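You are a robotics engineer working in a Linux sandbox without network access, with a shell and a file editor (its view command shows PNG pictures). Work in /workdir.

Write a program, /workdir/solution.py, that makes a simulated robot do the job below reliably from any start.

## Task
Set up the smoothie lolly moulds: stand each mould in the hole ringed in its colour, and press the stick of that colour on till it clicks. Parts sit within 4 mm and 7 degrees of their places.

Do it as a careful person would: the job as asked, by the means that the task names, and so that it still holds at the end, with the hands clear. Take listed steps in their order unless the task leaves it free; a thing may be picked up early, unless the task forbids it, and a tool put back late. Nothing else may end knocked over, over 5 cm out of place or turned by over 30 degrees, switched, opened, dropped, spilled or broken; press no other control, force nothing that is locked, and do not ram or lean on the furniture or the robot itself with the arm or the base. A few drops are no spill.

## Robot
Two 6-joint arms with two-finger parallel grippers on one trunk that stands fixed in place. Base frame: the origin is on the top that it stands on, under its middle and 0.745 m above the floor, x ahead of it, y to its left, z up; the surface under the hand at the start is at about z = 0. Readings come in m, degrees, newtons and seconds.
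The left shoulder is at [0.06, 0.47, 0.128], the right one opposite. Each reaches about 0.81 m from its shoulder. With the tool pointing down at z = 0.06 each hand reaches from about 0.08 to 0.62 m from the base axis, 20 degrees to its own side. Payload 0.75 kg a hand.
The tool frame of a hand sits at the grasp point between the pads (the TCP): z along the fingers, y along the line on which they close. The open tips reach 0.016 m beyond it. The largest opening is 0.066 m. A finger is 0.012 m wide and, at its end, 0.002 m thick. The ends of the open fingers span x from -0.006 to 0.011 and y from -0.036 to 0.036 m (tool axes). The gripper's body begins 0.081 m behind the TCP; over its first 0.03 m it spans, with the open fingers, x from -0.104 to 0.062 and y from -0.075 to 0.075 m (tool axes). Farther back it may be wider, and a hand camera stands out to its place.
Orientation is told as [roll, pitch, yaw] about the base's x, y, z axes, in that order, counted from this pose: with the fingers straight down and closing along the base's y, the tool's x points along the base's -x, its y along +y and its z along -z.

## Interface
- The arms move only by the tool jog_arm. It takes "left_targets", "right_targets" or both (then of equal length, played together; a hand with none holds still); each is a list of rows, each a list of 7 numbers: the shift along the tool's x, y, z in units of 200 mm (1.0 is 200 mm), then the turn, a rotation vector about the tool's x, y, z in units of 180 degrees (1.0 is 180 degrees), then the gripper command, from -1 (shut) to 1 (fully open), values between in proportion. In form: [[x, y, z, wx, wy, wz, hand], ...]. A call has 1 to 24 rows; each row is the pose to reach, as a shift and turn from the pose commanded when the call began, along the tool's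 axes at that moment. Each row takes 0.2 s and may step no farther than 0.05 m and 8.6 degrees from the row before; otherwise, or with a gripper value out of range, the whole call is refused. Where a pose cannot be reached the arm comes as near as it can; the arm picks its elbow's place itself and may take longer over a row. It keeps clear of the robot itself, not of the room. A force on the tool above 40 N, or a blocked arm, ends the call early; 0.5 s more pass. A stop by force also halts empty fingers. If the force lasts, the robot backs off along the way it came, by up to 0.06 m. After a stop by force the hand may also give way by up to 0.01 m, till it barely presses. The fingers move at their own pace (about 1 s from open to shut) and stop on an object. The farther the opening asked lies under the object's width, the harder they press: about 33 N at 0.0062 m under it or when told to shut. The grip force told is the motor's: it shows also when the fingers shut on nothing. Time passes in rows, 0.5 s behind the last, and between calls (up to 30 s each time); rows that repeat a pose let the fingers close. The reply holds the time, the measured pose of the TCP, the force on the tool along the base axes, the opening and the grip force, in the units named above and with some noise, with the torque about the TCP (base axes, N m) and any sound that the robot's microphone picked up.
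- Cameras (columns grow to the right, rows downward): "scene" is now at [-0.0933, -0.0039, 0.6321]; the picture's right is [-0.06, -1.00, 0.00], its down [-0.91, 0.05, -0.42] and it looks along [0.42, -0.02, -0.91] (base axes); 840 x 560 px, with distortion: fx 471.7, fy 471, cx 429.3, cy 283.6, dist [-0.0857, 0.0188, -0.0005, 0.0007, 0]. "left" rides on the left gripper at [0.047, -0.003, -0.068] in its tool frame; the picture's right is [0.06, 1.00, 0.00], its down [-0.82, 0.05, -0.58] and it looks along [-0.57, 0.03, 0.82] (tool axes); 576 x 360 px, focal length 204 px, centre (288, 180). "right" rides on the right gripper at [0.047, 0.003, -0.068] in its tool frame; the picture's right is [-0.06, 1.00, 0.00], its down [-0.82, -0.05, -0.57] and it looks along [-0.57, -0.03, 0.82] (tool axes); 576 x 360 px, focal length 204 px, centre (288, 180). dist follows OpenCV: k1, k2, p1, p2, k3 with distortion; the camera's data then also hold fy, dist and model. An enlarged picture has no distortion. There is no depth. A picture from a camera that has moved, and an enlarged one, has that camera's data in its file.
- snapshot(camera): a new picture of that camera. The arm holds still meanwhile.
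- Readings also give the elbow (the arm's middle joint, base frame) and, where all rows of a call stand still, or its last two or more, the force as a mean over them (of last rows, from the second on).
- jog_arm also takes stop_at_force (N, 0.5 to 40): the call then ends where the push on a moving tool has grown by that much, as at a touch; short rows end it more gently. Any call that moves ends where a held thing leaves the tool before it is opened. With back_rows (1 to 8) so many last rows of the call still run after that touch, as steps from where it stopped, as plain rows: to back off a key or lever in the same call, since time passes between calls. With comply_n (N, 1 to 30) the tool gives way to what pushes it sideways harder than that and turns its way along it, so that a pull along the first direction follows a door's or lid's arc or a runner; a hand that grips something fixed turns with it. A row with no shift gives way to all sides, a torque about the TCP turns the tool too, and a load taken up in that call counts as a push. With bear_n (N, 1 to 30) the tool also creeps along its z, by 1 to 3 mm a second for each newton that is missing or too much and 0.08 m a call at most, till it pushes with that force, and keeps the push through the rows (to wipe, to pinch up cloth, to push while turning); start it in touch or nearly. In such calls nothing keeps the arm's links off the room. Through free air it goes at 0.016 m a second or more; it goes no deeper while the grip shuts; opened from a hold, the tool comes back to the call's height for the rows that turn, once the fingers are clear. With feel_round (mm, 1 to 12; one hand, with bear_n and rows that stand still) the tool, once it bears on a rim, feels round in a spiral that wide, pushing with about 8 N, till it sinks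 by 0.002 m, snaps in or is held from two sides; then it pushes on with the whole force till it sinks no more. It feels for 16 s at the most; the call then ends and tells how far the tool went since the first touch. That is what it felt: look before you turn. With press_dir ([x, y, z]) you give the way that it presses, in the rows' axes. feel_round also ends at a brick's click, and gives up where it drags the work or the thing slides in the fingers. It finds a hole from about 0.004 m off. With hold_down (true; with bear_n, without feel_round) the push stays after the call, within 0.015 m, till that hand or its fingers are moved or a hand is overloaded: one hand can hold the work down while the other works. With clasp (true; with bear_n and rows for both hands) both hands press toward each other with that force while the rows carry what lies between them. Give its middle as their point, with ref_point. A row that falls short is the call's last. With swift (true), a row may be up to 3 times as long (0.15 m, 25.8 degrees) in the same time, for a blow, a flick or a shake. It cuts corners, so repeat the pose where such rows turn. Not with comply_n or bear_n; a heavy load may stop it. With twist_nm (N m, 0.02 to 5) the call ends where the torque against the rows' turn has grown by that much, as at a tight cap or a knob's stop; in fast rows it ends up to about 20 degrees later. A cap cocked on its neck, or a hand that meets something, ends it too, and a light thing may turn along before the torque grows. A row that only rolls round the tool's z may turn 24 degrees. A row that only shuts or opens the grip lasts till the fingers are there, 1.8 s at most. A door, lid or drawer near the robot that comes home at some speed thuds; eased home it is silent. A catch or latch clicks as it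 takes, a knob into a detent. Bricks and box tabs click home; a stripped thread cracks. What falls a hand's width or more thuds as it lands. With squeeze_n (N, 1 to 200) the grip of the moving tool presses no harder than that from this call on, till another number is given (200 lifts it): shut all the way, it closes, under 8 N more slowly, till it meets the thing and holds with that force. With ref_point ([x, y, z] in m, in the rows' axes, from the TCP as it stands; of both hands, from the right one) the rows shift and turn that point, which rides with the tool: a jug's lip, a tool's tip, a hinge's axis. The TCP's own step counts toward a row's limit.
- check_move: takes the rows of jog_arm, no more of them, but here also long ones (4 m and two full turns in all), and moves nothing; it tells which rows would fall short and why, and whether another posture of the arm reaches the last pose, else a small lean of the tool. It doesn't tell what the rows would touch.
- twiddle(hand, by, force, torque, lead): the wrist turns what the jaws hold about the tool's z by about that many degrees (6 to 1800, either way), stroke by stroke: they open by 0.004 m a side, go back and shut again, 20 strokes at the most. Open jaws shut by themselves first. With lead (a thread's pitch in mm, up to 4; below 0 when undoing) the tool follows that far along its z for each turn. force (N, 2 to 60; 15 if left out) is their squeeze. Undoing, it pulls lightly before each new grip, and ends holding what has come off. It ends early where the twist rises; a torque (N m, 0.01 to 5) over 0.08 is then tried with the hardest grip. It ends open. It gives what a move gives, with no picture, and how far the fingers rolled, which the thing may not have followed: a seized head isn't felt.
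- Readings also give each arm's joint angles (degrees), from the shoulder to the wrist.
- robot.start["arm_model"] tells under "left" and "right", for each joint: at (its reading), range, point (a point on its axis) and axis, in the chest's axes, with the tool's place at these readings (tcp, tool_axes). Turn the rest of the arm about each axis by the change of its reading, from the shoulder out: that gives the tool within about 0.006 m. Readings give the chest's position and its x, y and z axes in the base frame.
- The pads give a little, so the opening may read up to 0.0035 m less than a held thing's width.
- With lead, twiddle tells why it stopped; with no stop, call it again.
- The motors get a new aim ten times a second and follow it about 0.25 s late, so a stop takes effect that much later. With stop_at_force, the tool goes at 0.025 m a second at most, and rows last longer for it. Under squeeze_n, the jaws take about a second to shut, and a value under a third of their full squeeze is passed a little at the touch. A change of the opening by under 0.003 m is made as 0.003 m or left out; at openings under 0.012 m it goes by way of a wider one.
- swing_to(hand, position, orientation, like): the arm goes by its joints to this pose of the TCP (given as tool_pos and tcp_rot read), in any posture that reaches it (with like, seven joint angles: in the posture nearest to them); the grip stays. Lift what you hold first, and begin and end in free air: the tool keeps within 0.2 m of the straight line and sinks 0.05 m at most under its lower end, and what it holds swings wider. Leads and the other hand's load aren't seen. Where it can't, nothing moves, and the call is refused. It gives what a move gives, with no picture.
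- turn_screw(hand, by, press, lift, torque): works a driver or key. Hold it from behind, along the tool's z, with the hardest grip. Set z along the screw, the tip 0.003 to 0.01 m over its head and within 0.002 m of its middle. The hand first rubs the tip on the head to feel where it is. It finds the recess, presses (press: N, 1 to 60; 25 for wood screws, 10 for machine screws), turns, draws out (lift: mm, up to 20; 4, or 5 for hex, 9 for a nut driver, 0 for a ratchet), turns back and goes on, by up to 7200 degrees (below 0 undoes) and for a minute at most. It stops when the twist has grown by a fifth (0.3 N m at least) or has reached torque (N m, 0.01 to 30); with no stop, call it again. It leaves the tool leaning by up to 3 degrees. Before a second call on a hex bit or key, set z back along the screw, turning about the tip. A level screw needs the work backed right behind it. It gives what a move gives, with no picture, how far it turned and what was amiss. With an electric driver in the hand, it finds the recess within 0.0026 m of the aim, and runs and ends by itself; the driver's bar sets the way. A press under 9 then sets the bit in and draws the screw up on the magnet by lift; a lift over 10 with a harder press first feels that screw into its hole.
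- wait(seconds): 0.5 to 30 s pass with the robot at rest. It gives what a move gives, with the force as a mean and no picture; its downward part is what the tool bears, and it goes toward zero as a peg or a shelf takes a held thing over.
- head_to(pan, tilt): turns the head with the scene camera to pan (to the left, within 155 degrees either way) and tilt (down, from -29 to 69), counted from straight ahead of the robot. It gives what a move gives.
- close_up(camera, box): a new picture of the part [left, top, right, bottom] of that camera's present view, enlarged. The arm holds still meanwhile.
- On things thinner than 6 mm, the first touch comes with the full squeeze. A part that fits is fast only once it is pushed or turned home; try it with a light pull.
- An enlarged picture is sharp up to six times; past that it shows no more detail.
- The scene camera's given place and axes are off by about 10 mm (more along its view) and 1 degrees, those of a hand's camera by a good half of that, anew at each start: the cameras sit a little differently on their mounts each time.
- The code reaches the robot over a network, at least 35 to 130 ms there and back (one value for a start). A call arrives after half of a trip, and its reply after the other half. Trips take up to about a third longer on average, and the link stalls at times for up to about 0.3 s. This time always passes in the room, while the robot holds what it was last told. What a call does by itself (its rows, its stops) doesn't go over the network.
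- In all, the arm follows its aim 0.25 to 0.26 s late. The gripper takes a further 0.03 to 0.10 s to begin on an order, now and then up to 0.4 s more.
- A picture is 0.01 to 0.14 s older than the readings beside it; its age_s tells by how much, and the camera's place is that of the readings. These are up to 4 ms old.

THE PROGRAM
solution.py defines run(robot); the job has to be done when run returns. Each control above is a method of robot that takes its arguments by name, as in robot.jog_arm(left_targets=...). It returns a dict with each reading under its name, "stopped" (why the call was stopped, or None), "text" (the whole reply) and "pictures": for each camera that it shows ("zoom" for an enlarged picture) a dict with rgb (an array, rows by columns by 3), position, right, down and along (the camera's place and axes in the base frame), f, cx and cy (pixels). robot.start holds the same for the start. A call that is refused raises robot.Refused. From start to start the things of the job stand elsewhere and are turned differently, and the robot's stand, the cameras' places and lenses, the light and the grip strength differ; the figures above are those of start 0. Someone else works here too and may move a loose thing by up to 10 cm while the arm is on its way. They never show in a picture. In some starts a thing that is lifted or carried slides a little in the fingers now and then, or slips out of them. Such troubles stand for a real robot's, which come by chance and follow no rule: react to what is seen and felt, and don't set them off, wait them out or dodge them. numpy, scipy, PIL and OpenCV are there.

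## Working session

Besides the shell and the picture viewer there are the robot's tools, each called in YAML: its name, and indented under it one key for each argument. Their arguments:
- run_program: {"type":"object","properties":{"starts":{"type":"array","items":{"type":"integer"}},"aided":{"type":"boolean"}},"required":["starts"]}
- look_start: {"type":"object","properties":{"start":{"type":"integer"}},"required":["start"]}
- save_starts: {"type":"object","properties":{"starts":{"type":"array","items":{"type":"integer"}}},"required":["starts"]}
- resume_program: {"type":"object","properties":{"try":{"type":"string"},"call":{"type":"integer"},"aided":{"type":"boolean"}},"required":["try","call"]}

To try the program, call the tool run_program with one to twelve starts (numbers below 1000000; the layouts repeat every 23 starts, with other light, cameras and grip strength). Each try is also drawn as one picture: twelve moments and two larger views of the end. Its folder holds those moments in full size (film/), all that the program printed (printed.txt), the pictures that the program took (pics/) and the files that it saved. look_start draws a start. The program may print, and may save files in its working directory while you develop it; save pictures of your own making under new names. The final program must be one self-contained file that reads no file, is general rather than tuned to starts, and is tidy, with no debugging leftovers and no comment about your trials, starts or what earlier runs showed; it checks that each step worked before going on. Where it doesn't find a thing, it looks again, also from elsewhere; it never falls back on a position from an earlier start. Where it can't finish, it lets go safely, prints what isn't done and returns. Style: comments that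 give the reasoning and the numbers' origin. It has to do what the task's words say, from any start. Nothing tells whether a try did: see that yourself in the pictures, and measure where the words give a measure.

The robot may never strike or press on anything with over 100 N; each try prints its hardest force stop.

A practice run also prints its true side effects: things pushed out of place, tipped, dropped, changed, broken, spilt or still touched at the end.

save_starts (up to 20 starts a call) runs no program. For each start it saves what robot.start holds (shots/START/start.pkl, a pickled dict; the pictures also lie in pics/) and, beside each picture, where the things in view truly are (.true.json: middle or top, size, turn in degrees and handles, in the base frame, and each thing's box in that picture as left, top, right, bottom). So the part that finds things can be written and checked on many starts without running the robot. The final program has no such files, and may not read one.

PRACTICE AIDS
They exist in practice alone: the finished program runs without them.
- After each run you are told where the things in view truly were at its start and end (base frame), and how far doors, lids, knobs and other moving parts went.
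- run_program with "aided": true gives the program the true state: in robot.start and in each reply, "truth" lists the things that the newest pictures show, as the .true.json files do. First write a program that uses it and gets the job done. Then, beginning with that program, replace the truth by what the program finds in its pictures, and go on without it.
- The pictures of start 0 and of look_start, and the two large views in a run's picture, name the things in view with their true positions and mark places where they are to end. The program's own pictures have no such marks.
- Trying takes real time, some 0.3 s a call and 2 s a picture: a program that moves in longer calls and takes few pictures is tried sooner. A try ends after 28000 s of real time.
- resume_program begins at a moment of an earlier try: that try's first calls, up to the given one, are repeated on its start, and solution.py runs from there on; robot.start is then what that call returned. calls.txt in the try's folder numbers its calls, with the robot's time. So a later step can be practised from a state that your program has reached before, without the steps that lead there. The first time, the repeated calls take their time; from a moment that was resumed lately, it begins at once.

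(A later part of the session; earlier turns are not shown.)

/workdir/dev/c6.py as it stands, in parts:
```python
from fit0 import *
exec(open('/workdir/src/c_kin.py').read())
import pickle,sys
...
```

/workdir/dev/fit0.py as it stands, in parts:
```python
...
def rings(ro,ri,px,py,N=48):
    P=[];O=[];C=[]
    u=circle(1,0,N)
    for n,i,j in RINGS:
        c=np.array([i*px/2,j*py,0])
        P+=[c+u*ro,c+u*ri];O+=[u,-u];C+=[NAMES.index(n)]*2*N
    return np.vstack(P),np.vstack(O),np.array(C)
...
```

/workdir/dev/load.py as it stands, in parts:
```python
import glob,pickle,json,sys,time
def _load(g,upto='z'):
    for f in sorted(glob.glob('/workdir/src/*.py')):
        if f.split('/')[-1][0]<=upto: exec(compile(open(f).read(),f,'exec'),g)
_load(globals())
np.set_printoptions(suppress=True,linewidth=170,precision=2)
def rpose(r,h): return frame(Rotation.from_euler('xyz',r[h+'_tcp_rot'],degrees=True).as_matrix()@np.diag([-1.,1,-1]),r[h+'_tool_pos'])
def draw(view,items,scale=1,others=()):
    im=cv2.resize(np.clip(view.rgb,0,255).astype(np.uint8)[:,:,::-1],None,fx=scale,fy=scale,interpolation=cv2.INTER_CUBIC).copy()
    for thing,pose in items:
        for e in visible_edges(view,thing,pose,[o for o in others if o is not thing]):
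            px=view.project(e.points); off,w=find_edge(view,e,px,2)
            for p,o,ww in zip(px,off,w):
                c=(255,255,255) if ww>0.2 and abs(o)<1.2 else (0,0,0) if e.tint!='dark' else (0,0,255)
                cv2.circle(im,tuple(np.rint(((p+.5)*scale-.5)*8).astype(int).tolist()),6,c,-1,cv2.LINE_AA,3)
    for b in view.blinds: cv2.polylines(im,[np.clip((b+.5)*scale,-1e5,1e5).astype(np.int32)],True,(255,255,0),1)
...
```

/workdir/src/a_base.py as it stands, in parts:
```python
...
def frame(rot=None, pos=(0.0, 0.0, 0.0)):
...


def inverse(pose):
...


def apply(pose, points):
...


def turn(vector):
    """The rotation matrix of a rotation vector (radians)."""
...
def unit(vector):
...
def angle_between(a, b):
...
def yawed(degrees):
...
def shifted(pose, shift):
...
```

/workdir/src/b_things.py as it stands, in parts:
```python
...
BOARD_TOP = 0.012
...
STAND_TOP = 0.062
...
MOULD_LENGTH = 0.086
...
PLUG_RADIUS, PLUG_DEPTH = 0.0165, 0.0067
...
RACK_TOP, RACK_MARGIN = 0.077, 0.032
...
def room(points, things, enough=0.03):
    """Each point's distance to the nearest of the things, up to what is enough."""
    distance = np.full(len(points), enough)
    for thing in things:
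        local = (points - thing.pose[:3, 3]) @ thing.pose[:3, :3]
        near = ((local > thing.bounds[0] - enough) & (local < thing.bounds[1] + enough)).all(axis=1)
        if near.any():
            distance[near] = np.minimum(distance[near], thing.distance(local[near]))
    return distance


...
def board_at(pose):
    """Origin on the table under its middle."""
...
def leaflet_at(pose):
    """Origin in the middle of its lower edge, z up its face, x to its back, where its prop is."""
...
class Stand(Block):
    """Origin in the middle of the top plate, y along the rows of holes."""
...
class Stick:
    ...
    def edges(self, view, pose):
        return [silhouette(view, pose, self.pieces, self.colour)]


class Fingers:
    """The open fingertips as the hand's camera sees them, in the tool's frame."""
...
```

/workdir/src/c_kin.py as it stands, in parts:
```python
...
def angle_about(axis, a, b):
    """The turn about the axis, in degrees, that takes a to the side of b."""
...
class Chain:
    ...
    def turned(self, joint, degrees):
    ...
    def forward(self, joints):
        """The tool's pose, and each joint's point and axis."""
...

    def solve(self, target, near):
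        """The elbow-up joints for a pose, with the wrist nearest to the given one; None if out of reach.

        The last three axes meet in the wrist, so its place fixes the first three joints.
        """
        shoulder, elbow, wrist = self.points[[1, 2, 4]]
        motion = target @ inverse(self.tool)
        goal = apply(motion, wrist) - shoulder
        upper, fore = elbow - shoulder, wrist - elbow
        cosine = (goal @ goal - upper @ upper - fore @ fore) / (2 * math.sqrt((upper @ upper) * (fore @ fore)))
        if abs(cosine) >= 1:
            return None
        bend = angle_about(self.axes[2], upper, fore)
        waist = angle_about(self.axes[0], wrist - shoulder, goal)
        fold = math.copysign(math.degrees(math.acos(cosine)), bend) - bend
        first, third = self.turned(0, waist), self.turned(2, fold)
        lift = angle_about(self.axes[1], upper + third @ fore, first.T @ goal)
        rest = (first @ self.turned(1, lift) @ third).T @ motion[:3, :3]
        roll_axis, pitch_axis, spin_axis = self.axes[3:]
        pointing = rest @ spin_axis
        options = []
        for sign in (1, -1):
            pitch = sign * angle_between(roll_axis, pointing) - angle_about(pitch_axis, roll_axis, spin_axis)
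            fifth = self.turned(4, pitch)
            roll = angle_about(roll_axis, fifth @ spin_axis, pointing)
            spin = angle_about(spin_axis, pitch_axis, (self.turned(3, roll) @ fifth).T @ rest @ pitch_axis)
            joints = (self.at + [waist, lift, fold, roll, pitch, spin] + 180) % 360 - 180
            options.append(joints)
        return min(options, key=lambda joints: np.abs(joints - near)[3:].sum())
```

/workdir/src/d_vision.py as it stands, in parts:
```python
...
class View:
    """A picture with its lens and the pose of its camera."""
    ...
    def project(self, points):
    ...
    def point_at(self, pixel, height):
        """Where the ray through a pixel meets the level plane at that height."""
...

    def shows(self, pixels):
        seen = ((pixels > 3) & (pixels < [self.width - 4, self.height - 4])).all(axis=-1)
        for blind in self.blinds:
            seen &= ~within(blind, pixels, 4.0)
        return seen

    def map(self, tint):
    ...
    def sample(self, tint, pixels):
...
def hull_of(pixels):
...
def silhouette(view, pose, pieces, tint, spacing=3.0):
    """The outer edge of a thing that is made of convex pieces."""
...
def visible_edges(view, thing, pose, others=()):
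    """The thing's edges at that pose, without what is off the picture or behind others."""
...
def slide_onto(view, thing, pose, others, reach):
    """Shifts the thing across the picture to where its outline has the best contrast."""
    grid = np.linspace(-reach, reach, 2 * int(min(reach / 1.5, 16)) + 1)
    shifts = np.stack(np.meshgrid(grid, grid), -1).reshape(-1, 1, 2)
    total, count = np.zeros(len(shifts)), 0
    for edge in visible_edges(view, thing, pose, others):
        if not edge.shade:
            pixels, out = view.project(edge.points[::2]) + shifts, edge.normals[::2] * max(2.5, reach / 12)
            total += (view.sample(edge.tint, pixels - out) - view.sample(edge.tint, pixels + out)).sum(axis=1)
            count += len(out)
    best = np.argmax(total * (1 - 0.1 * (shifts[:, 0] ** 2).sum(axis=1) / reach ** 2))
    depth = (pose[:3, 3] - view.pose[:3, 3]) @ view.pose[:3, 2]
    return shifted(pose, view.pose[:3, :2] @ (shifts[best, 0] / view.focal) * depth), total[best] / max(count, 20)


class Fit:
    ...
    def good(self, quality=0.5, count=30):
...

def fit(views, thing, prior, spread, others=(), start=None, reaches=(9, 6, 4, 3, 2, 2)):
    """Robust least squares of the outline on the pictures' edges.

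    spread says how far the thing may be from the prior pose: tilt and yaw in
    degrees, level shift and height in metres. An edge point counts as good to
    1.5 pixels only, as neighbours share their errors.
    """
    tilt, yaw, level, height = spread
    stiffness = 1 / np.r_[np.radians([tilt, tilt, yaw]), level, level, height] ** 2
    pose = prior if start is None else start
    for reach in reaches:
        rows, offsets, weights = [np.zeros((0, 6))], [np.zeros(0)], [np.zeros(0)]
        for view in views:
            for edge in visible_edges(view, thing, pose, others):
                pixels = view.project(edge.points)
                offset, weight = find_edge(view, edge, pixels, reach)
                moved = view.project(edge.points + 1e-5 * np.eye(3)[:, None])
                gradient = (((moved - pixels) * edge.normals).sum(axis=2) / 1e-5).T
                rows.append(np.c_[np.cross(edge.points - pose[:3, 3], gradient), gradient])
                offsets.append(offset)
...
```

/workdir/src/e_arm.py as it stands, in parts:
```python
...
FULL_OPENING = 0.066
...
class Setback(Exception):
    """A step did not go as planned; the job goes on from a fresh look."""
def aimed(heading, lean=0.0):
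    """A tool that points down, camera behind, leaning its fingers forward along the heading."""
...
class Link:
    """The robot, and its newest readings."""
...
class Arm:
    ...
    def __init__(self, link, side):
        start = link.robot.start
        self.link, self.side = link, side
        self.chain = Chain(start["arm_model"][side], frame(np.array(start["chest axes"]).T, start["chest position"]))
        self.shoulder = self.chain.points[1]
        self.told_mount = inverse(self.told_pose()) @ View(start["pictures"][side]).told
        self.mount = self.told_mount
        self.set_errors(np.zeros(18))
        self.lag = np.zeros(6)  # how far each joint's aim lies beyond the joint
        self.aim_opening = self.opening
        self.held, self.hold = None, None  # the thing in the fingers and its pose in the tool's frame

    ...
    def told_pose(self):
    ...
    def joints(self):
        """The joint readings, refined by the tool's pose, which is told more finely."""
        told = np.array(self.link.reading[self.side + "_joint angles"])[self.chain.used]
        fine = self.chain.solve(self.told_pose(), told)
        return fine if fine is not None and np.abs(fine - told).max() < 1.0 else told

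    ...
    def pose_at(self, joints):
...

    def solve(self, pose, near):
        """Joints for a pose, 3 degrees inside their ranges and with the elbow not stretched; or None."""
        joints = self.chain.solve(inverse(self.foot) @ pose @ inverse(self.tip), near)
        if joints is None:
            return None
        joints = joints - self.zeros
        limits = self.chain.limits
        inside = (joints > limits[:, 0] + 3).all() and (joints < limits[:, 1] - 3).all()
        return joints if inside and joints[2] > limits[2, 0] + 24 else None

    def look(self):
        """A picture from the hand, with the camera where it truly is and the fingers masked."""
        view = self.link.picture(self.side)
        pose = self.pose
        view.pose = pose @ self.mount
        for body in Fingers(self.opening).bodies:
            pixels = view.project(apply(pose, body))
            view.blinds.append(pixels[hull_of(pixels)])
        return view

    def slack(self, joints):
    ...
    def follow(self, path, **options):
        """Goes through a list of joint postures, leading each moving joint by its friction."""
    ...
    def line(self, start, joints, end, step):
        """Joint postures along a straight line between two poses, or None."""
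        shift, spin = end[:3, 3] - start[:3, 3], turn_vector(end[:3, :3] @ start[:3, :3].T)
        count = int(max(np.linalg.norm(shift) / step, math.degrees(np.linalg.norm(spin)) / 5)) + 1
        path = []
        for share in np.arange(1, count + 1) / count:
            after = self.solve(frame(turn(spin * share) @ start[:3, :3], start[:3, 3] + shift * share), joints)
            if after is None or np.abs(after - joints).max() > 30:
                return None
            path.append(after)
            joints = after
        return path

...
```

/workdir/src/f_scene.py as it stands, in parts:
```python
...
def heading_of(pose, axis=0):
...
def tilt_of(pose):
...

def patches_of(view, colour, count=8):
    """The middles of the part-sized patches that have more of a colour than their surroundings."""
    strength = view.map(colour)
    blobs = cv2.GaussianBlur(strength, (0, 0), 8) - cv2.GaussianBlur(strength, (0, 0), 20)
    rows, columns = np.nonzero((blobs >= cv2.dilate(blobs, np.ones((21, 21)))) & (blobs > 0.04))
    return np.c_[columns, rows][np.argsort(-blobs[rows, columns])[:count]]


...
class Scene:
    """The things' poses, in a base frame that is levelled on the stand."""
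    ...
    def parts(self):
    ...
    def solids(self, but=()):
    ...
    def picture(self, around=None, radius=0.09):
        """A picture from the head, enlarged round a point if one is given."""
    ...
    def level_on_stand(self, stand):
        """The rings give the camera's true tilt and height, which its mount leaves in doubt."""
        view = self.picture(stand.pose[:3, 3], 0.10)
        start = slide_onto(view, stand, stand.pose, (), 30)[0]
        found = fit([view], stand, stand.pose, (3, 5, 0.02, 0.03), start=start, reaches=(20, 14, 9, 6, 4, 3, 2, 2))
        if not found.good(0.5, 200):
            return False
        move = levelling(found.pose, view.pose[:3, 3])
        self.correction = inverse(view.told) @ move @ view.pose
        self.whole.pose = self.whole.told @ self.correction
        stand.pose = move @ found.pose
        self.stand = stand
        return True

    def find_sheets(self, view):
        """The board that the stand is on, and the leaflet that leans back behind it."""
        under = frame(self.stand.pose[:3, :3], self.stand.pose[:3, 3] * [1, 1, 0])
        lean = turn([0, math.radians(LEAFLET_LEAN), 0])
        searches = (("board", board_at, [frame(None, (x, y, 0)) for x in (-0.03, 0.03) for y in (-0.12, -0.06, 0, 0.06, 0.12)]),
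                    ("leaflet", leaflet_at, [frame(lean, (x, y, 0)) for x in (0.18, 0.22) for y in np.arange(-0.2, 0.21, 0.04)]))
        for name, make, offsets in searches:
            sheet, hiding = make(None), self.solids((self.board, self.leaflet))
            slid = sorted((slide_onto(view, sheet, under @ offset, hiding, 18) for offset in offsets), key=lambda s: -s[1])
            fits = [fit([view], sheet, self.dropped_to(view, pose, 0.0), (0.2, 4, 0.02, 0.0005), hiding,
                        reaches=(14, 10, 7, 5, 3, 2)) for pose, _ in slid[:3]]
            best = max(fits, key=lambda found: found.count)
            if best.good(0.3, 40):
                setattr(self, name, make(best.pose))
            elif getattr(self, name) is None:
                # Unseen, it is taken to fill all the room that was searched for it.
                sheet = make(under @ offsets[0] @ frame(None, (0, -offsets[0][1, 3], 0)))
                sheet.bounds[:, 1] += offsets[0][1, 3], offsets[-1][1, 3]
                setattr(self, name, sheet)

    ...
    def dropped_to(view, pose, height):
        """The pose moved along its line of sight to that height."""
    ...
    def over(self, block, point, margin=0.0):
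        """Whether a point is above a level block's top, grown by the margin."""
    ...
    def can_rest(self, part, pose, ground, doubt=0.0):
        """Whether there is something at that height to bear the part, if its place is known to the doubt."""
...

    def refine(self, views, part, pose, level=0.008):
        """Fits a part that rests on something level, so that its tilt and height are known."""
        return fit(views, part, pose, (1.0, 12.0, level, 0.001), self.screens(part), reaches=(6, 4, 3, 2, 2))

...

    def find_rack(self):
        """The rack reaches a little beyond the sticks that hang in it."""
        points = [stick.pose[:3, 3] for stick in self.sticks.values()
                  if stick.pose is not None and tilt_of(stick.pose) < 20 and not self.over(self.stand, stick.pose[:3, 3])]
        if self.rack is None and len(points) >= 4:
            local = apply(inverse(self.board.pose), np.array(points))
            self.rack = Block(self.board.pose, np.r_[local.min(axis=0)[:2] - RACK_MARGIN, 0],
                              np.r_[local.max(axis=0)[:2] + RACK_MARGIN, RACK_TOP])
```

```bash
cd /workdir && python3 - <<'E'
p='src/c_kin.py'; s=open(p).read()
s=s.replace('''    def solve(self, target, near):
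        """The elbow-up joints for a pose, with the wrist nearest to the given one; None if out of reach.
''','''    def solve(self, target):
        """The joints for a pose, elbow up and wrist bent down as at the start; None if out of reach.
''')
a=s.index('        options = []')
s=s[:a]+'''        pitch = angle_between(roll_axis, pointing) - angle_about(pitch_axis, roll_axis, spin_axis)
        fifth = self.turned(4, pitch)
        roll = angle_about(roll_axis, fifth @ spin_axis, pointing)
        spin = angle_about(spin_axis, pitch_axis, (self.turned(3, roll) @ fifth).T @ rest @ pitch_axis)
        return (self.at + [waist, lift, fold, roll, pitch, spin] + 180) % 360 - 180
'''
open(p,'w').write(s)

p='src/e_arm.py'; s=open(p).read()
s=s.replace("self.chain.solve(self.told_pose(), told)","self.chain.solve(self.told_pose())")
s=s.replace('''    def solve(self, pose, near):
        """Joints for a pose, 3 degrees inside their ranges and with the elbow not stretched; or None."""
        joints = self.chain.solve(inverse(self.foot) @ pose @ inverse(self.tip), near)''','''    def solve(self, pose):
        """Joints for a pose, 3 degrees inside their ranges, elbow and wrist not stretched; or None."""
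        joints = self.chain.solve(inverse(self.foot) @ pose @ inverse(self.tip))''')
s=s.replace("joints[2] > limits[2, 0] + 24 else None","joints[2] > limits[2, 0] + 24 and joints[4] > 12 else None")
s=s.replace("start[:3, 3] + shift * share), joints)","start[:3, 3] + shift * share))")
s=s.replace('''    def look(self):
        """A picture from the hand, with the camera where it truly is and the fingers masked."""
        view = self.link.picture(self.side)
        pose = self.pose
        view.pose = pose @ self.mount
        for body in Fingers(self.opening).bodies:
            pixels = view.project(apply(pose, body))
            view.blinds.append(pixels[hull_of(pixels)])
        return view
''','''    def seen_from(self, view, pose):
        """Puts a picture's camera where it is with the hand at that pose, and masks the fingers."""
        view.pose, view.blinds = pose @ self.mount, []
        for body in Fingers(self.opening).bodies:
            pixels = view.project(apply(pose, body))
            view.blinds.append(pixels[hull_of(pixels)])
        return view

    def look(self):
        """A picture from the hand; the thing that it holds is put where the hand is."""
        pose = self.pose
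        if self.held:
            self.held.pose = pose @ self.hold
        return self.seen_from(self.link.picture(self.side), pose)

    def find_mount(self, views):
        """The fingers' outline in the hand's pictures shows where the camera sits on the hand."""
        for view in views:
            view.pose, view.blinds = self.told_mount, []
        fingers, fits = Fingers(self.opening), []
        for view in views[:3]:
            tries = [slide_onto(view, fingers, frame(None, (0, 0, z)), (), 0.011) for z in np.linspace(-0.014, 0.014, 8)]
            start = max(tries, key=lambda attempt: attempt[1])[0]
            fits.append(fit(views, fingers, np.eye(4), (0.5, 0.5, 0.006, 0.006), start=start, reach=0.005))
        best = max(fits, key=lambda found: found.quality)
        if best.good(0.6):
            self.mount = inverse(best.pose) @ self.told_mount
        return best.good(0.6)
''')
s=s.replace('''        self.told_mount = inverse(self.told_pose()) @ View(start["pictures"][side]).told
''','''        self.lens = View(start["pictures"][side])
        self.told_mount = inverse(self.told_pose()) @ self.lens.told
''')
open(p,'w').write(s)

p='src/d_vision.py'; s=open(p).read()
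s=s.replace('''    def shows(self, pixels):''','''    def scale(self, pose):
        """Pixels to the metre at the distance of that pose."""
        return self.focal[0] / max((pose[:3, 3] - self.pose[:3, 3]) @ self.pose[:3, 2], 0.05)

    def shows(self, pixels):''')
s=s.replace('''    """Shifts the thing across the picture to where its outline has the best contrast."""
    grid = np.linspace(-reach, reach, 2 * int(min(reach / 1.5, 16)) + 1)''','''    """Shifts the thing across the picture, by up to the reach, to where its outline has the best contrast."""
    scale = view.scale(pose)
    reach *= scale
    grid = np.linspace(-reach, reach, 2 * int(min(reach / 1.5, 16)) + 1)''')
s=s.replace('''    depth = (pose[:3, 3] - view.pose[:3, 3]) @ view.pose[:3, 2]
    return shifted(pose, view.pose[:3, :2] @ (shifts[best, 0] / view.focal) * depth), total[best] / max(count, 20)''','''    return shifted(pose, view.pose[:3, :2] @ shifts[best, 0] / scale), total[best] / max(count, 20)''')
s=s.replace("others=(), start=None, reaches=(9, 6, 4, 3, 2, 2)):","others=(), start=None, reach=0.006):")
s=s.replace('''    degrees, level shift and height in metres. An edge point''','''    degrees, level shift and height in metres. Edges are sought within the reach
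    at first and ever nearer from then on. An edge point''')
s=s.replace('''    for reach in reaches:
''','''    reaches = [np.clip(reach * views[-1].scale(pose), 4, 24)]
    while reaches[-1] > 2:
        reaches.append(max(reaches[-1] * 0.65, 2))
    for reach in reaches + [2]:
''')
open(p,'w').write(s)

p='src/b_things.py'; s=open(p).read()
s=s.replace('''        return [silhouette(view, pose, self.pieces, self.colour)]


class Fingers''','''        sunk = pose[2, 2] > 0.9 and pose[2, 3] < 0.105  # plug and blade are in the rack or in a mould
        return [silhouette(view, pose, self.pieces[:2] if sunk else self.pieces, self.colour)]


class Fingers''')
open(p,'w').write(s)

p='src/f_scene.py'; s=open(p).read()
s=s.replace("start = slide_onto(view, stand, stand.pose, (), 30)[0]","start = slide_onto(view, stand, stand.pose, (), 0.012)[0]")
s=s.replace("start=start, reaches=(20, 14, 9, 6, 4, 3, 2, 2))","start=start, reach=0.008)")
s=s.replace("under @ offset, hiding, 18)","under @ offset, hiding, 0.028)")
s=s.replace(''', hiding,
                        reaches=(14, 10, 7, 5, 3, 2)) for pose''',''', hiding, reach=0.02)
                    for pose''')
a=s.index('    def refine(self'); b=s.index('    def find_rack')
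s=s[:a]+'''    def explain(self, view, part, pixel):
        """Fits of a part, in each way that it can rest, to the patch of its colour at that pixel; best first."""
        grounds = (0.0, BOARD_TOP, STAND_TOP, RACK_TOP, BOARD_TOP + MOULD_LENGTH - PLUG_DEPTH / 2)
        screens, fits = self.screens(part), []
        for (tilt, height), ground in itertools.product(part.rests, grounds):
            guesses = []
            for heading in range(0, 360, 30) if tilt else (heading_of(self.stand.pose),):
                rot = yawed(heading) @ turn([0, math.radians(tilt), 0])
                anchor = rot @ part.middle * (0.8 if tilt else 0.3)
                pose = frame(rot, view.point_at(pixel, ground + height + anchor[2]) - anchor)
                if not self.can_rest(part, pose, ground, 0.02):
                    break
                slid, contrast = slide_onto(view, part, pose, screens, 0.025)
                guesses.append((contrast, self.dropped_to(view, slid, pose[2, 3])))
            for contrast, pose in sorted(guesses, key=lambda guess: -guess[0])[:2]:
                if contrast > 0.05:
                    found = fit([view], part, pose, (1.0, 20.0, 0.008, 0.001), screens, reach=0.008)
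                    if found.good(0.35, 14) and self.can_rest(part, found.pose, ground, 0.001):
                        fits.append((self.merit(view, part, found), found))
        return sorted(fits, key=lambda entry: -entry[0])

    def merit(self, view, part, found):
        """Outline that fits counts for a pose, outline that does not and a wrong colour within against it."""
        edges = visible_edges(view, part, found.pose, self.screens(part))
        pixels = np.vstack([view.project(edge.points) for edge in edges] or [np.zeros((1, 2))])
        inward = np.vstack([pixels + (pixels.mean(axis=0) - pixels) * share for share in (0.25, 0.5, 0.75)])
        return found.count / view.scale(found.pose) * found.quality ** 2 * view.sample(part.colour, inward).mean()

    def locate(self, part):
        """Finds a part anew: the whole picture suggests places, and enlarged pictures decide."""
        whole, part.pose = self.whole, None
        taken = [other for other in self.parts() if other.colour == part.colour]
        places = []
        for pixel in patches_of(whole, part.colour):
            if not any(np.linalg.norm(whole.project(other.pose[:3, 3]) - pixel) < 10 for other in taken):
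                places += self.explain(whole, part, pixel)[:1]
        best = (0.0, None)
        for _, rough in sorted(places, key=lambda entry: -entry[0])[:3]:
            middle = apply(rough.pose, part.middle * 0.5)
            view = self.picture(middle)
            best = max([best] + self.explain(view, part, view.project(middle))[:1], key=lambda entry: entry[0])
            if best[1] and best[1].good(0.75, 60):
                break
        if best[1] and best[1].good(0.5, 40):
            part.pose = best[1].pose
        return part.pose is not None

'''+s[b:]
s=s.replace("def patches_of(view, colour, count=8):","def patches_of(view, colour, count=14):")
s=s.replace("(blobs > 0.04)","(blobs > 0.03)")
open(p,'w').write(s)
E
cat > src/g_plan.py <<'E'


# --------------------------------------------------------------------------
# Choosing grasps and routes that reach, and that touch nothing.
# --------------------------------------------------------------------------

PAD = np.array([0.0026, 0.0, 0.0])  # the middle of the pads lies beside the TCP
OPENINGS = {"mould": 0.060, "stick": 0.034}  # 9 mm or more beside the part
PICK_RISE = {"mould": 0.065, "stick": 0.070}  # clears the collar for a look, and the blade of its socket


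def raised(pose, height):
    return shifted(pose, UP * height)


def hand_spheres(opening):
    """The hand as spheres (x, y, z, radius) in the tool's frame, from the robot's description.

    The radii are the room that is asked for: little at the fingers, more at the body.
    """
    spheres = []
    for back in np.linspace(0, 0.096, 17):
        xs = max(-0.004 - 0.36 * back, -0.03), 0.009 + 0.2 * back
        ys = opening / 2, opening / 2 + 0.002 + 0.42 * back
        spheres += [(x, side * y, 0.0163 - back, 0.002) for x in (xs[0], sum(xs) / 2, xs[1]) for y in ys for side in (-1, 1)]
    xs, ys = np.linspace(-0.104, 0.062, 10), np.linspace(-0.075, 0.075, 9)
    spheres += [(x, y, z, 0.008) for x in xs for y in ys for z in (-0.081, -0.105, -0.13)
                if z == -0.081 or x in xs[[0, -1]] or y in ys[[0, -1]]]
    spheres += [(0.047 + 0.017 * i, y, -0.068 + 0.012 * i, 0.005) for i in (-1, 0, 1) for y in (-0.025, 0, 0.025)]
    return np.array(spheres + [(0, 0, -0.16, 0.05), (0, 0, -0.2, 0.05)])


class Planner:
    """Plans for one arm among the things of the scene."""

    def __init__(self, arm, scene):
        self.arm, self.scene = arm, scene
        self.hands = {}

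    def clearance(self, joints, opening, but=(), load=None):
        """The least room round the hand, the forearm and a load (its points in the tool's frame), up to 0.03."""
        opening = round(opening, 3)
        if opening not in self.hands:
            self.hands[opening] = hand_spheres(opening)
        hand = self.hands[opening] if load is None else np.vstack([self.hands[opening], np.c_[load, np.zeros(len(load))]])
        pose, points, _ = self.arm.chain.forward(joints + self.arm.zeros)
        forearm = apply(self.arm.foot, np.linspace(points[4], points[2], 8))
        centres = np.vstack([apply(self.arm.foot @ pose @ self.arm.tip, hand[:, :3]), forearm])
        radii = np.r_[hand[:, 3], [0.045] * len(forearm)]
        distance = room(centres, self.scene.solids(but) + self.scene.robot_parts, 0.03 + radii)
        return min((np.minimum(distance, centres[:, 2]) - radii).min(), 0.03)

    def strain(self, joints):
        """What a posture costs: a stretched elbow or wrist aims poorly, and a joint near its end has no reserve."""
        limits = self.arm.chain.limits
        reserve = np.minimum(joints - limits[:, 0], limits[:, 1] - joints).min()
        return (max(55 - joints[2], 0) / 20) ** 2 + (max(35 - joints[4], 0) / 15) ** 2 + (max(20 - reserve, 0) / 10) ** 2

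    def column(self, pose, rise, opening, but):
        """The cost of going straight down to a pose from that far above it; infinite if it cannot be done."""
        postures = [self.arm.solve(raised(pose, height)) for height in np.linspace(rise, 0, 4)]
        if any(joints is None for joints in postures) or np.abs(np.diff(postures, axis=0)).max() > 25:
            return math.inf
        least = 0.03
        for joints in postures[::-1]:
            least = min(least, self.clearance(joints, opening, but))
            if least < 0:
                return math.inf
        return max(map(self.strain, postures)) + 3 * (max(0.008 - least, 0) / 0.008) ** 2

    def route(self, goal):
        """Joint postures from here to the goal that keep 15 mm from everything, by way of higher poses if need be."""
        arm, start = self.arm, self.arm.joints
        load = None if arm.held is None else apply(arm.hold, np.vstack(arm.held.pieces)[::4])

        def room_at(joints):
            return self.clearance(joints, max(arm.opening, arm.aim_opening), (arm.held,), load)

        def detours(joints):
            pose = arm.pose_at(joints)
            inward = unit((arm.shoulder - pose[:3, 3]) * [1, 1, 0])
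            options = [arm.solve(shifted(pose, UP * rise + inward * pull))
                       for rise in (0, 0.03, 0.06, 0.1, 0.15) for pull in (0, 0.06, 0.14) if rise or pull]
            return [joints] + [option for option in options if option is not None and abs(option[5] - joints[5]) < 90]

        def leg(a, b):
            far = np.linalg.norm(arm.pose_at(a)[:3, 3] - arm.pose_at(b)[:3, 3])
            count = int(max(far / 0.022, np.abs(b - a).max() / 4, np.abs(b - a)[[0, 3, 5]].sum() / 7)) + 1
            return [] if a is b else list(np.linspace(a, b, count + 1)[1:])

        def free(a, b):
            if (id(a), id(b)) not in checked:
                checked[id(a), id(b)] = all(room_at(joints) >= wanted(joints) for joints in leg(a, b)[::-1])
            return checked[id(a), id(b)]

        def wanted(joints):
            """Near its two ends the route may be as tight as they are."""
            place = arm.pose_at(joints)[:3, 3]
            return min([0.015] + [tight - 0.002 + 0.1 * np.linalg.norm(place - end) for end, tight in ends])

        ends, checked = [(arm.pose_at(joints)[:3, 3], room_at(joints)) for joints in (start, goal)], {}
        pairs = itertools.product(detours(start), detours(goal))
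        for a, b in sorted(pairs, key=lambda p: sum(np.linalg.norm(d) for d in (p[0] - start, p[1] - p[0], goal - p[1]))):
            if free(start, a) and free(b, goal) and free(a, b):
                return leg(start, a) + leg(a, b) + leg(b, goal)
        raise Setback(f"the {arm.side} arm finds no free route")

    def travel(self, pose):
        goal = self.arm.solve(pose)
        if goal is None:
            raise Setback(f"the {self.arm.side} arm cannot reach that far")
        self.arm.follow(self.route(goal))

    def best_pose(self, poses, rise, opening, but):
        """Of (extra cost, pose) pairs, the cheapest to go down to, with its whole cost."""
        best = (math.inf, None)
        for extra, pose in sorted(poses, key=lambda entry: entry[0]):
            if extra >= best[0]:
                break
            best = min(best, (extra + self.column(pose, rise, opening, but), pose), key=lambda entry: entry[0])
        return best

    def twist(self, pose):
        """A small cost for a hand that is turned far from the line of its arm."""
        joints = self.arm.solve(pose)
        return math.inf if joints is None else (joints[5] / 120) ** 2 + (joints[3] / 60) ** 2 + self.strain(joints) / 2

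    def view_poses(self, count):
        """Poses, as different as can be, from which the hand's camera sees all the rings."""
        arm, stand = self.arm, self.scene.stand
        holes = apply(stand.pose, np.array(list(stand.holes.values())))
        steps = np.linspace(-0.18, 0.18, 7)
        options = []
        for heading, lean, x, y, z in itertools.product(range(0, 360, 40), (0, 25), steps, steps, (0.2, 0.26)):
            pose = frame(aimed(heading, lean), stand.pose[:3, 3] * [1, 1, 0] + [x, y, z])
            arm.lens.pose = pose @ arm.mount
            spots = arm.lens.project(holes) / [arm.lens.width, arm.lens.height]
            # The fingers cover the picture's lower part; from over 0.3 m the rings are too thin.
            if (spots > 0.15).all() and (spots < (0.85, 0.62)).all() and np.linalg.norm(arm.lens.pose[:3, 3] - stand.pose[:3, 3]) < 0.31:
                joints = arm.solve(pose)
                if joints is not None and self.strain(joints) < 1 and abs(joints[5]) < 130:
                    options.append(joints)
        chosen, weights = [], np.array([2, 1.5, 1.5, 1.5, 1.5, 0.5])
        while options and len(chosen) < count:
            gaps = [min(np.linalg.norm((joints - other) * weights) for other in chosen) if chosen
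                    else -np.linalg.norm(joints[3:] - arm.joints[3:]) for joints in options]
            joints = options.pop(int(np.argmax(gaps)))
            if self.clearance(joints, FULL_OPENING) >= 0.03:
                chosen.append(joints)
        return chosen[:1] + sorted(chosen[1:], key=lambda joints: joints[5])


def grasps(part):
    """Ways to take a part, as lists of (cost, pose of the tool); one list's poses hold it alike but for its spin."""
    origin, axis = part.pose[:3, 3], part.pose[:3, 2]
    # A mould is taken by its collar; a stick so low on its handle that the tips end 3 mm over the tray.
    point = origin + axis * (-0.006 if part.kind == "mould" else 0.023)

    def pose(heading, lean, back=0.0):
        rot = aimed(heading, lean)
        return frame(rot, point - rot @ (PAD + [0, 0, back]))

    if tilt_of(part.pose) > 45:
        # The hand leans towards the part's lower end, and takes it with the very tips to spare the table.
        towards = heading_of(part.pose, 2) + 180
        return [[(0.0, pose(towards + flip, lean * sign, 0.005))]
                for lean in (25, 35, 45, 55) for flip, sign in ((0, 1), (180, -1))]
    if part.kind == "mould":
        return [[((lean / 25) ** 2, pose(heading, lean)) for heading in range(0, 360, 15)] for lean in (0, 12, 24, 36)]
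    broad = heading_of(part.pose) + 90
    return [[((lean / 25) ** 2 + narrow, pose(broad + spin + flip, lean)) for flip in (0, 180)]
            for narrow, spin in ((0, 0), (3, 90)) for lean in (0, 12, 24, 36)]
E
python3 - <<'E'
p='/workdir/src/b_things.py'; s=open(p).read()
s=s.replace('''    distance = np.full(len(points), enough)
''','''    enough = np.broadcast_to(enough, len(points))[:, None]
    distance = enough[:, 0].copy()
''')
open(p,'w').write(s)
E
```

```text
(no output)
```

```bash
cd /workdir && cat >> src/g_plan.py <<'E'


class Move:
    """One carry: who does it, the tool's pose at the grasp, and the part's place with the spins it may have there."""

    def __init__(self, cost, planner=None, part=None, pick=None, goal=None):
        self.cost, self.planner, self.part, self.pick, self.goal = cost, planner, part, pick, goal


class Goal:
    """A place for a part: its upright pose, how far above that it is free, and what it goes into."""

    def __init__(self, part, pose, rise, into=None):
        self.part, self.pose, self.rise, self.into = part, pose, rise, into

    def release(self, planner, hold):
        """The cost and the tool's pose for the best of the spins that leave the part looking the same."""
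        spins = range(0, 360, 15 if self.part.kind == "mould" else 180)
        poses = [self.pose @ frame(yawed(spin)) @ inverse(hold) for spin in spins]
        return planner.best_pose([(planner.twist(pose), pose) for pose in poses], self.rise,
                                 RELEASES[self.part.kind], (self.part,))


def best_move(planners, part, goals):
    """The cheapest carry of a part to one of the goals, by either arm."""
    best = Move(math.inf)
    for family, planner in itertools.product(grasps(part), planners):
        options = [(extra + planner.twist(pose), pose) for extra, pose in family if extra < best.cost]
        cost, pick = planner.best_pose(options, PICK_RISE[part.kind], OPENINGS[part.kind], (part,))
        for goal in goals:
            if cost < best.cost:
                total = cost + goal.release(planner, inverse(pick) @ part.pose)[0]
                if total < best.cost:
                    best = Move(total, planner, part, pick, goal)
    return best
E
python3 - <<'E'
p='/workdir/src/g_plan.py'; s=open(p).read()
s=s.replace('''PICK_RISE =''','''RELEASES = {"mould": 0.052, "stick": 0.026}  # 5 mm or more beside it
PICK_RISE =''')
open(p,'w').write(s)
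E
cat > src/h_job.py <<'E'


# --------------------------------------------------------------------------
# The job.
# --------------------------------------------------------------------------

class Job:
    def __init__(self, robot):
        self.link = Link(robot)
        self.arms = [Arm(self.link, side) for side in ("left", "right")]
        self.scene = Scene(self.link, self.arms)
        self.planners = [Planner(arm, self.scene) for arm in self.arms]
        self.clicked = set()

    # ---- what is to be done ----

    def seat(self, part, stand_pose=None):
        """Where a part belongs."""
        stand = self.scene.stand
        hole = (stand.pose if stand_pose is None else stand_pose) @ frame(None, stand.holes[part.colour])
        mouth = raised(hole, BOARD_TOP + MOULD_LENGTH - STAND_TOP)
        if part.kind == "mould":
            return Goal(part, mouth, STAND_TOP - BOARD_TOP + 0.012, stand)
        return Goal(part, mouth, BLADE_DEPTH + 0.012, self.scene.moulds[part.colour])

    def in_place(self, part):
        """Within the task's 4 mm and 7 degrees; a stick must have clicked, too."""
        if part.pose is None or part.kind == "stick" and part.colour not in self.clicked:
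            return False
        miss = apply(part.pose, part.middle) - apply(self.seat(part).pose, part.middle)
        return np.linalg.norm(miss) < 0.004 and tilt_of(part.pose) < 7

    def to_do(self):
        """Moulds before sticks and the back row first, as on the leaflet; in a row, the far end first.

        So a hand that has to lean never reaches over what it has already set down.
        """
        scene = self.scene
        for parts in (scene.moulds, scene.sticks):
            todo = [part for part in parts.values() if not self.in_place(part)]
            places = [part.pose[:3, 3] for part in parts.values() if part.pose is not None]
            side = np.sign(np.mean(places, axis=0)[1] - scene.stand.pose[1, 3]) if places else 1
            holes = {part: self.seat(part).pose[:3, 3] for part in todo}
            for part in sorted(todo, key=lambda part: (COLOURS.index(part.colour) // 3, side * holes[part][1])):
                if part.pose is not None and (part.kind == "mould" or self.in_place(scene.moulds[part.colour])):
                    yield part

    def free_spots(self, part):
        """Places on the board or the table, near the stand, where a mould can stand on its own for a moment."""
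        scene, spots = self.scene, []
        others = scene.solids((part, scene.board)) + scene.robot_parts
        for x, y in itertools.product(np.arange(-0.15, 0.151, 0.03), np.arange(-0.12, 0.361, 0.04)):
            point = apply(scene.stand.pose, [x, y, 0])
            on_board = scene.over(scene.board, point, -0.02)
            if (on_board or not scene.over(scene.board, point, 0.022)) and room(point[None], others, 0.05)[0] > 0.045:
                ground = BOARD_TOP if on_board else 0.0
                spots.append(Goal(part, frame(None, (point[0], point[1], ground + MOULD_LENGTH)), 0.03))
        return spots

    def plan(self, part):
        """The carry to the part's seat, or else to a spot from which that can be done with a new grasp."""
        direct = best_move(self.planners, part, [self.seat(part)])
        if direct.cost < 12 or part.kind == "stick":
            return direct
        now, onward = part.pose, []
        for spot in sorted(self.free_spots(part), key=lambda spot: np.linalg.norm(spot.pose[:3, 3] - self.seat(part).pose[:3, 3])):
            part.pose = spot.pose
            if best_move(self.planners, part, [self.seat(part)]).cost < min(direct.cost - 4, 10):
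                onward.append(spot)
            if len(onward) == 12:
                break
        part.pose = now
        relay = best_move(self.planners, part, onward)
        return relay if relay.cost < direct.cost else direct
E
cat > dev/t_plan.py <<'E'
from load import *
HO={'green':(.034,.068),'blue':(.034,0),'purple':(.034,-.068),'red':(-.034,.068),'orange':(-.034,0),'yellow':(-.034,-.068)}
HEAD={2:83,4:90,7:90,8:96,10:178,12:81,13:101,15:90,16:{'green':182,'orange':88},18:{'purple':-8,'orange':91},22:{'green':92,'blue':186}}
class R:
    class Refused(Exception): pass
def setup(s):
    r=R(); r.start=pickle.load(open(f'shots/{s}/start.pkl','rb')); T={t['name']:t for t in json.load(open(f'shots/{s}/pics/000_scene.true.json'))['things']}
    j=Job(r); sc=j.scene; c=T['lolly stand']['centre']
    sc.stand=Stand(frame(None,c[:2]+[.062]),{k:np.r_[h,0] for k,h in HO.items()}); sc.board=board_at(frame(None,T['grey drying board']['centre'][:2]+[0]))
    L=T.get('lolly leaflet',dict(centre=[c[0]+.28,c[1],0],yaw=-90)); Y=yawed(L['yaw']+90)
    sc.leaflet=leaflet_at(frame(Y@turn([0,np.radians(29.2),0]),np.r_[L['centre'][:2],0]-Y[:,0]*.095))
    for k in COLOURS:
        t=T[f'{k} lolly stick']; sc.sticks[k].pose=frame(yawed((t['yaw']+45)%90-45),np.array(t['centre'])+[0,0,.008])
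        t=T[f'{k} lolly mould']; Rr=np.eye(3)
        if t['tilt']>10:
            b=np.array(t['centre'])-sc.board.pose[:3,3]; h=t['yaw']+90
            out=np.array([0,1,0]) if abs(b[1])>.31 else np.array([np.sign(b[0]),0,0])
            if yawed(h)[:,0]@out<0: h+=180
            if s==18 and k=='purple': h=-8
            Rr=yawed(h)@turn([0,np.radians(84.5),0])
        sc.moulds[k].pose=frame(Rr,np.array(t['centre'])+Rr[:,2]*.043)
    sc.find_rack(); return j
def desc(p):
    z=p[:3,2]; x=p[:3,0]; lean=angle_between(z,-UP)*(1 if x[2]<=0 else -1); return f'h{heading_of(p,1)-90:.0f}/l{lean:.0f}'
if __name__=='__main__':
  for s in map(int,sys.argv[1:]):
    j=setup(s); t0=time.time(); msg=f'{s} st{j.scene.stand.pose[:2,3]} views {[len(p.view_poses(7)) for p in j.planners]}:'
    for it in range(20):
        todo=list(j.to_do())
        if not todo: break
        for p in todo:
            m=j.plan(p)
            if m.cost<math.inf: break
            msg+=f' NO-{p.colour}-{p.kind}'
        else: break
        hold=inverse(m.pick)@p.pose; c,pl=m.goal.release(m.planner,hold)
        if m.cost>4 or m.goal.into is None: msg+=f' {p.colour[0]}{p.kind[0]}:{m.planner.arm.side[0]} {m.cost:.1f} {desc(m.pick)}>{desc(pl)}'+(f' RELAY{m.goal.pose[:2,3]}' if m.goal.into is None else '')+';'
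        p.pose=pl@hold
        if p.kind=='stick': j.clicked.add(p.colour)
    print(msg,'LEFT' if list(j.to_do()) else 'ok',f'{time.time()-t0:.0f}s')
E
(python3 dev/t_plan.py $(seq 0 2 22) > /tmp/a.txt 2>&1 & python3 dev/t_plan.py $(seq 1 2 22) > /tmp/b.txt 2>&1; wait; sort -n /tmp/a.txt /tmp/b.txt)
```

```text
0 st[0.23 0.02] views [0, 0]: ok 2s
1 st[0.23 0.07] views [0, 0]: ok 1s
2 st[0.23 0.02] views [0, 0]: ok 1s
3 st[0.23 0.02] views [0, 0]: ok 1s
4 st[ 0.23 -0.03] views [0, 0]: NO-orange-mould NO-orange-mould NO-orange-mould NO-orange-mould NO-orange-mould NO-orange-mould NO-orange-mould LEFT 6s
5 st[0.23 0.02] views [0, 0]: ok 1s
6 st[0.23 0.02] views [0, 0]: ok 2s
7 st[0.23 0.02] views [0, 0]: NO-orange-mould NO-orange-mould NO-orange-mould NO-orange-mould NO-orange-mould NO-orange-mould NO-orange-mould LEFT 7s
8 st[0.28 0.07] views [0, 0]: gs:r 5.5 h87/l36>h90/l36; bs:r 4.1 h80/l24>h90/l24; ok 1s
9 st[ 0.28 -0.03] views [0, 0]: ok 1s
10 st[ 0.28 -0.03] views [0, 0]: NO-blue-mould NO-blue-mould NO-blue-mould NO-blue-mould NO-blue-mould NO-blue-mould NO-blue-mould NO-blue-mould NO-blue-mould NO-blue-mould LEFT 9s
11 st[ 0.28 -0.13] views [0, 0]: pm:l 0.0 h-45/l0>h-75/l0 RELAY[ 0.13 -0.01]; ok 2s
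12 st[ 0.28 -0.08] views [0, 0]: ok 1s
13 st[ 0.28 -0.03] views [0, 0]: ok 1s
14 st[ 0.23 -0.03] views [0, 0]: ok 1s
15 st[ 0.23 -0.03] views [0, 0]: NO-orange-mould NO-orange-mould NO-orange-mould NO-orange-mould NO-orange-mould NO-orange-mould NO-orange-mould LEFT 6s
16 st[0.23 0.02] views [0, 0]: NO-orange-mould NO-orange-mould NO-orange-mould NO-orange-mould NO-orange-mould NO-orange-mould NO-orange-mould LEFT 5s
17 st[0.28 0.07] views [0, 0]: gs:r 5.5 h87/l36>h90/l36; bs:r 4.1 h80/l24>h90/l24; ok 1s
18 st[0.23 0.07] views [0, 0]: NO-purple-mould NO-purple-mould NO-purple-mould NO-purple-mould om:l 5.5 h-264/l-25>h-15/l59; NO-purple-mould NO-purple-mould NO-purple-mould NO-purple-mould NO-purple-mould NO-purple-mould NO-purple-mould LEFT 5s
19 st[ 0.28 -0.08] views [0, 0]: ok 1s
20 st[0.23 0.02] views [0, 0]: ok 1s
21 st[ 0.23 -0.03] views [0, 0]: ok 1s
22 st[ 0.23 -0.03] views [0, 0]: ok 1s
```

```bash
cd /workdir && cat > dev/d5.py <<'E'
from t_plan import *
for s,k in [(4,'orange'),(7,'orange'),(10,'blue'),(15,'orange'),(16,'orange'),(18,'purple'),(18,'orange'),(2,'orange'),(22,'green')]:
    j=setup(s); p=j.scene.moulds[k]; pl=j.planners[0]; print(s,k,p.pose[:3,3].round(3),heading_of(p.pose,2),round(tilt_of(p.pose)))
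    if tilt_of(p.pose)<10: continue
    for fam in grasps(p):
        pose=fam[0][1]; q=pl.arm.chain.solve(pose); 
        print('   ',desc(pose),None if q is None else q.round(), None if q is None else round(pl.clearance(q,.06,(p,))*1000), round(pl.column(pose,.065,.06,(p,)),1), round(j.seat(p).release(pl,inverse(pose)@p.pose)[0],1))
j=setup(0); a=j.arms[0]
for z in (.2,.26):
  for x in (-.18,-.12,-.06,0):
    pose=frame(aimed(0,0),[.226+x,.02,z]); a.lens.pose=pose@a.mount; print(z,x,(a.lens.project(apply(j.scene.stand.pose,np.array(list(j.scene.stand.holes.values()))))/[576,360]).ravel())
E
python3 dev/d5.py
```

```text
4 orange [0.2  0.37 0.02] 106.0 84
    h-74/l25 [ 11. -30. 164.  36.  40. -90.] -45 inf inf
    h-254/l-25 [  9. -30. 165.  37.  40.  87.] -55 inf 2.9
    h-74/l35 [  -4.  -28.  168.   52.   45. -118.] -53 inf 3.7
    h-254/l-35 [ -7. -27. 168.  52.  46.  59.] -55 inf 1.5
    h-74/l45 [ -20.  -19.  170.   62.   53. -143.] -54 inf 0.8
    h-254/l-45 [-22. -17. 170.  62.  53.  34.] -54 inf 0.8
    h-74/l55 [ -32.   -5.  171.   65.   60. -164.] -54 inf 0.6
    h-254/l-55 [-34.  -2. 171.  65.  59.  13.] -54 inf 0.0
7 orange [0.19 0.42 0.02] 95.0 84
    h-85/l25 [ -14.  -26.  162.   32.   53. -120.] -30 inf 1.5
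    h-265/l-25 [-16. -25. 162.  31.  53.  57.] -30 inf 3.0
    h-85/l35 [ -27.  -19.  162.   39.   58. -139.] -30 inf 0.8
    h-265/l-35 [-29. -18. 162.  38.  58.  39.] -30 inf 1.6
    h-85/l45 [ -37.   -9.  161.   42.   63. -154.] -30 inf 0.5
    h-265/l-45 [-38.  -8. 161.  42.  62.  25.] -30 inf 1.0
    h-85/l55 [ -44.    2.  160.   44.   67. -165.] -30 inf 0.3
    h-265/l-55 [-45.   4. 159.  44.  67.  14.] -30 inf 0.1
10 blue [0.06 0.14 0.02] -178.00000000000003 84
    h2/l25 [103.  12. 120. -29.  58. 123.] -2 inf 1.6
    h-178/l-25 [104.  13. 120. -28.  59. -56.] 0 inf 2.4
    h2/l35 [108.  16. 118. -37.  65. 132.] -6 inf 1.2
    h-178/l-35 [109.  17. 118. -36.  65. -47.] -5 inf 1.4
    h2/l45 [112.  20. 117. -43.  71. 139.] -7 inf 1.0
    h-178/l-45 [113.  21. 116. -43.  71. -40.] -6 inf 0.5
    h2/l55 [116.  26. 115. -48.  78. 145.] -8 inf 0.9
    h-178/l-55 [116.  27. 114. -48.  78. -35.] -24 inf 0.0
15 orange [0.17 0.37 0.02] 95.0 84
    h-85/l25 [ 11. -34. 166.  34.  46. -98.] -57 inf 6.1
    h-265/l-25 [  8. -34. 167.  35.  47.  79.] -59 inf 3.7
    h-85/l35 [  -7.  -30.  169.   46.   52. -125.] -59 inf 4.4
    h-265/l-35 [ -9. -29. 169.  46.  53.  53.] -59 inf 1.5
    h-85/l45 [ -22.  -19.  170.   52.   59. -147.] -59 inf 1.2
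    h-265/l-45 [-24. -17. 170.  52.  58.  30.] -59 inf 0.8
    h-85/l55 [ -34.   -4.  170.   54.   63. -166.] -59 inf 0.6
    h-265/l-55 [-35.  -2. 170.  54.  62.  12.] -59 inf 0.0
16 orange [0.19 0.43 0.02] 82.0 84
    h-98/l25 [ -17.  -23.  160.   27.   57. -132.] -27 inf 3.0
    h82/l-25 [-18. -22. 160.  27.  57.  46.] -27 inf 3.5
    h-98/l35 [ -27.  -14.  158.   32.   62. -147.] -27 inf 2.1
    h82/l-35 [-28. -13. 158.  32.  61.  32.] -27 inf 1.6
    h-98/l45 [ -34.   -5.  156.   35.   67. -157.] -27 inf 1.4
    h82/l-45 [-35.  -3. 156.  34.  66.  21.] -27 inf 1.0
    h-98/l55 [ -39.    5.  154.   36.   71. -165.] -27 inf 0.3
    h82/l-55 [-40.   7. 154.  36.  71.  14.] -26 inf 0.1
18 purple [0.48 0.33 0.02] -7.999999999999998 84
    h-188/l25 [  17.   41.   69.    4.   94. -172.] -74 inf inf
    h-8/l-25 [17. 43. 67.  4. 95.  8.] -77 inf 2.0
    h-188/l35 [  17.   50.   57.    5.  108. -171.] -75 inf 1.0
    h-8/l-35 [ 17.  51.  55.   5. 109.   9.] -77 inf 1.5
    h-188/l45 [  16.   59.   43.    7.  123. -171.] -76 inf 0.8
    h-8/l-45 [ 16.  61.  40.   7. 124.  10.] -76 inf 0.8
    h-188/l55 [  16.   75.   17.   11.  143. -167.] -76 inf 0.6
    h-8/l-55 None None inf 0.0
18 orange [0.22 0.47 0.02] 96.00000000000001 84
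    h-84/l25 [ -28.  -16.  155.   28.   55. -132.] 1 2.3 2.2
    h-264/l-25 [-30. -15. 155.  28.  55.  47.] 1 2.6 2.5
    h-84/l35 [ -37.   -9.  153.   34.   61. -145.] 0 3.0 1.7
    h-264/l-35 [-38.  -8. 153.  34.  60.  34.] 0 inf 1.6
    h-84/l45 [ -44.   -1.  152.   38.   66. -155.] -1 inf 0.5
    h-264/l-45 [-45.   0. 151.  37.  66.  24.] -2 inf 1.2
    h-84/l55 [ -49.    8.  149.   39.   72. -162.] -3 inf 0.3
    h-264/l-55 [-49.   9. 149.  39.  71.  17.] -24 inf 0.2
2 orange [0.09 0.26 0.09] 0.0 0
22 green [0.33 0.39 0.02] 105.00000000000001 84
    h-75/l25 [   1.   -2.  139.   38.   42. -103.] 7 0.1 1.5
    h-255/l-25 [ -0.  -2. 140.  38.  42.  76.] 7 0.1 2.9
    h-75/l35 [  -6.    0.  142.   52.   46. -122.] 7 0.1 1.2
    h-255/l-35 [ -7.   1. 142.  53.  46.  57.] 7 0.1 1.5
    h-75/l45 [ -13.    5.  143.   63.   52. -138.] 7 0.0 0.6
    h-255/l-45 [-14.   6. 143.  64.  52.  41.] -1 inf 1.0
    h-75/l55 [ -18.   11.  144.   71.   60. -150.] 1 2.1 0.4
    h-255/l-55 [-19.  12. 144.  71.  60.  28.] -24 inf 0.0
0.2 -0.18 [0.56 0.67 0.48 0.67 0.41 0.66 0.57 0.58 0.49 0.58 0.4  0.57]
0.2 -0.12 [0.57 0.6  0.49 0.59 0.4  0.58 0.59 0.48 0.49 0.48 0.39 0.47]
0.2 -0.06 [0.59 0.5  0.49 0.49 0.39 0.48 0.61 0.35 0.5  0.34 0.38 0.33]
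0.2 0 [0.61 0.37 0.5  0.36 0.38 0.35 0.64 0.17 0.5  0.15 0.36 0.14]
0.26 -0.18 [0.55 0.6  0.49 0.59 0.42 0.59 0.56 0.51 0.49 0.51 0.42 0.5 ]
0.26 -0.12 [0.56 0.52 0.49 0.52 0.42 0.51 0.57 0.42 0.49 0.41 0.41 0.41]
0.26 -0.06 [0.57 0.43 0.49 0.43 0.41 0.42 0.59 0.3  0.5  0.29 0.4  0.29]
0.26 0 [0.59 0.32 0.5  0.31 0.4  0.3  0.61 0.15 0.5  0.14 0.39 0.13]
```

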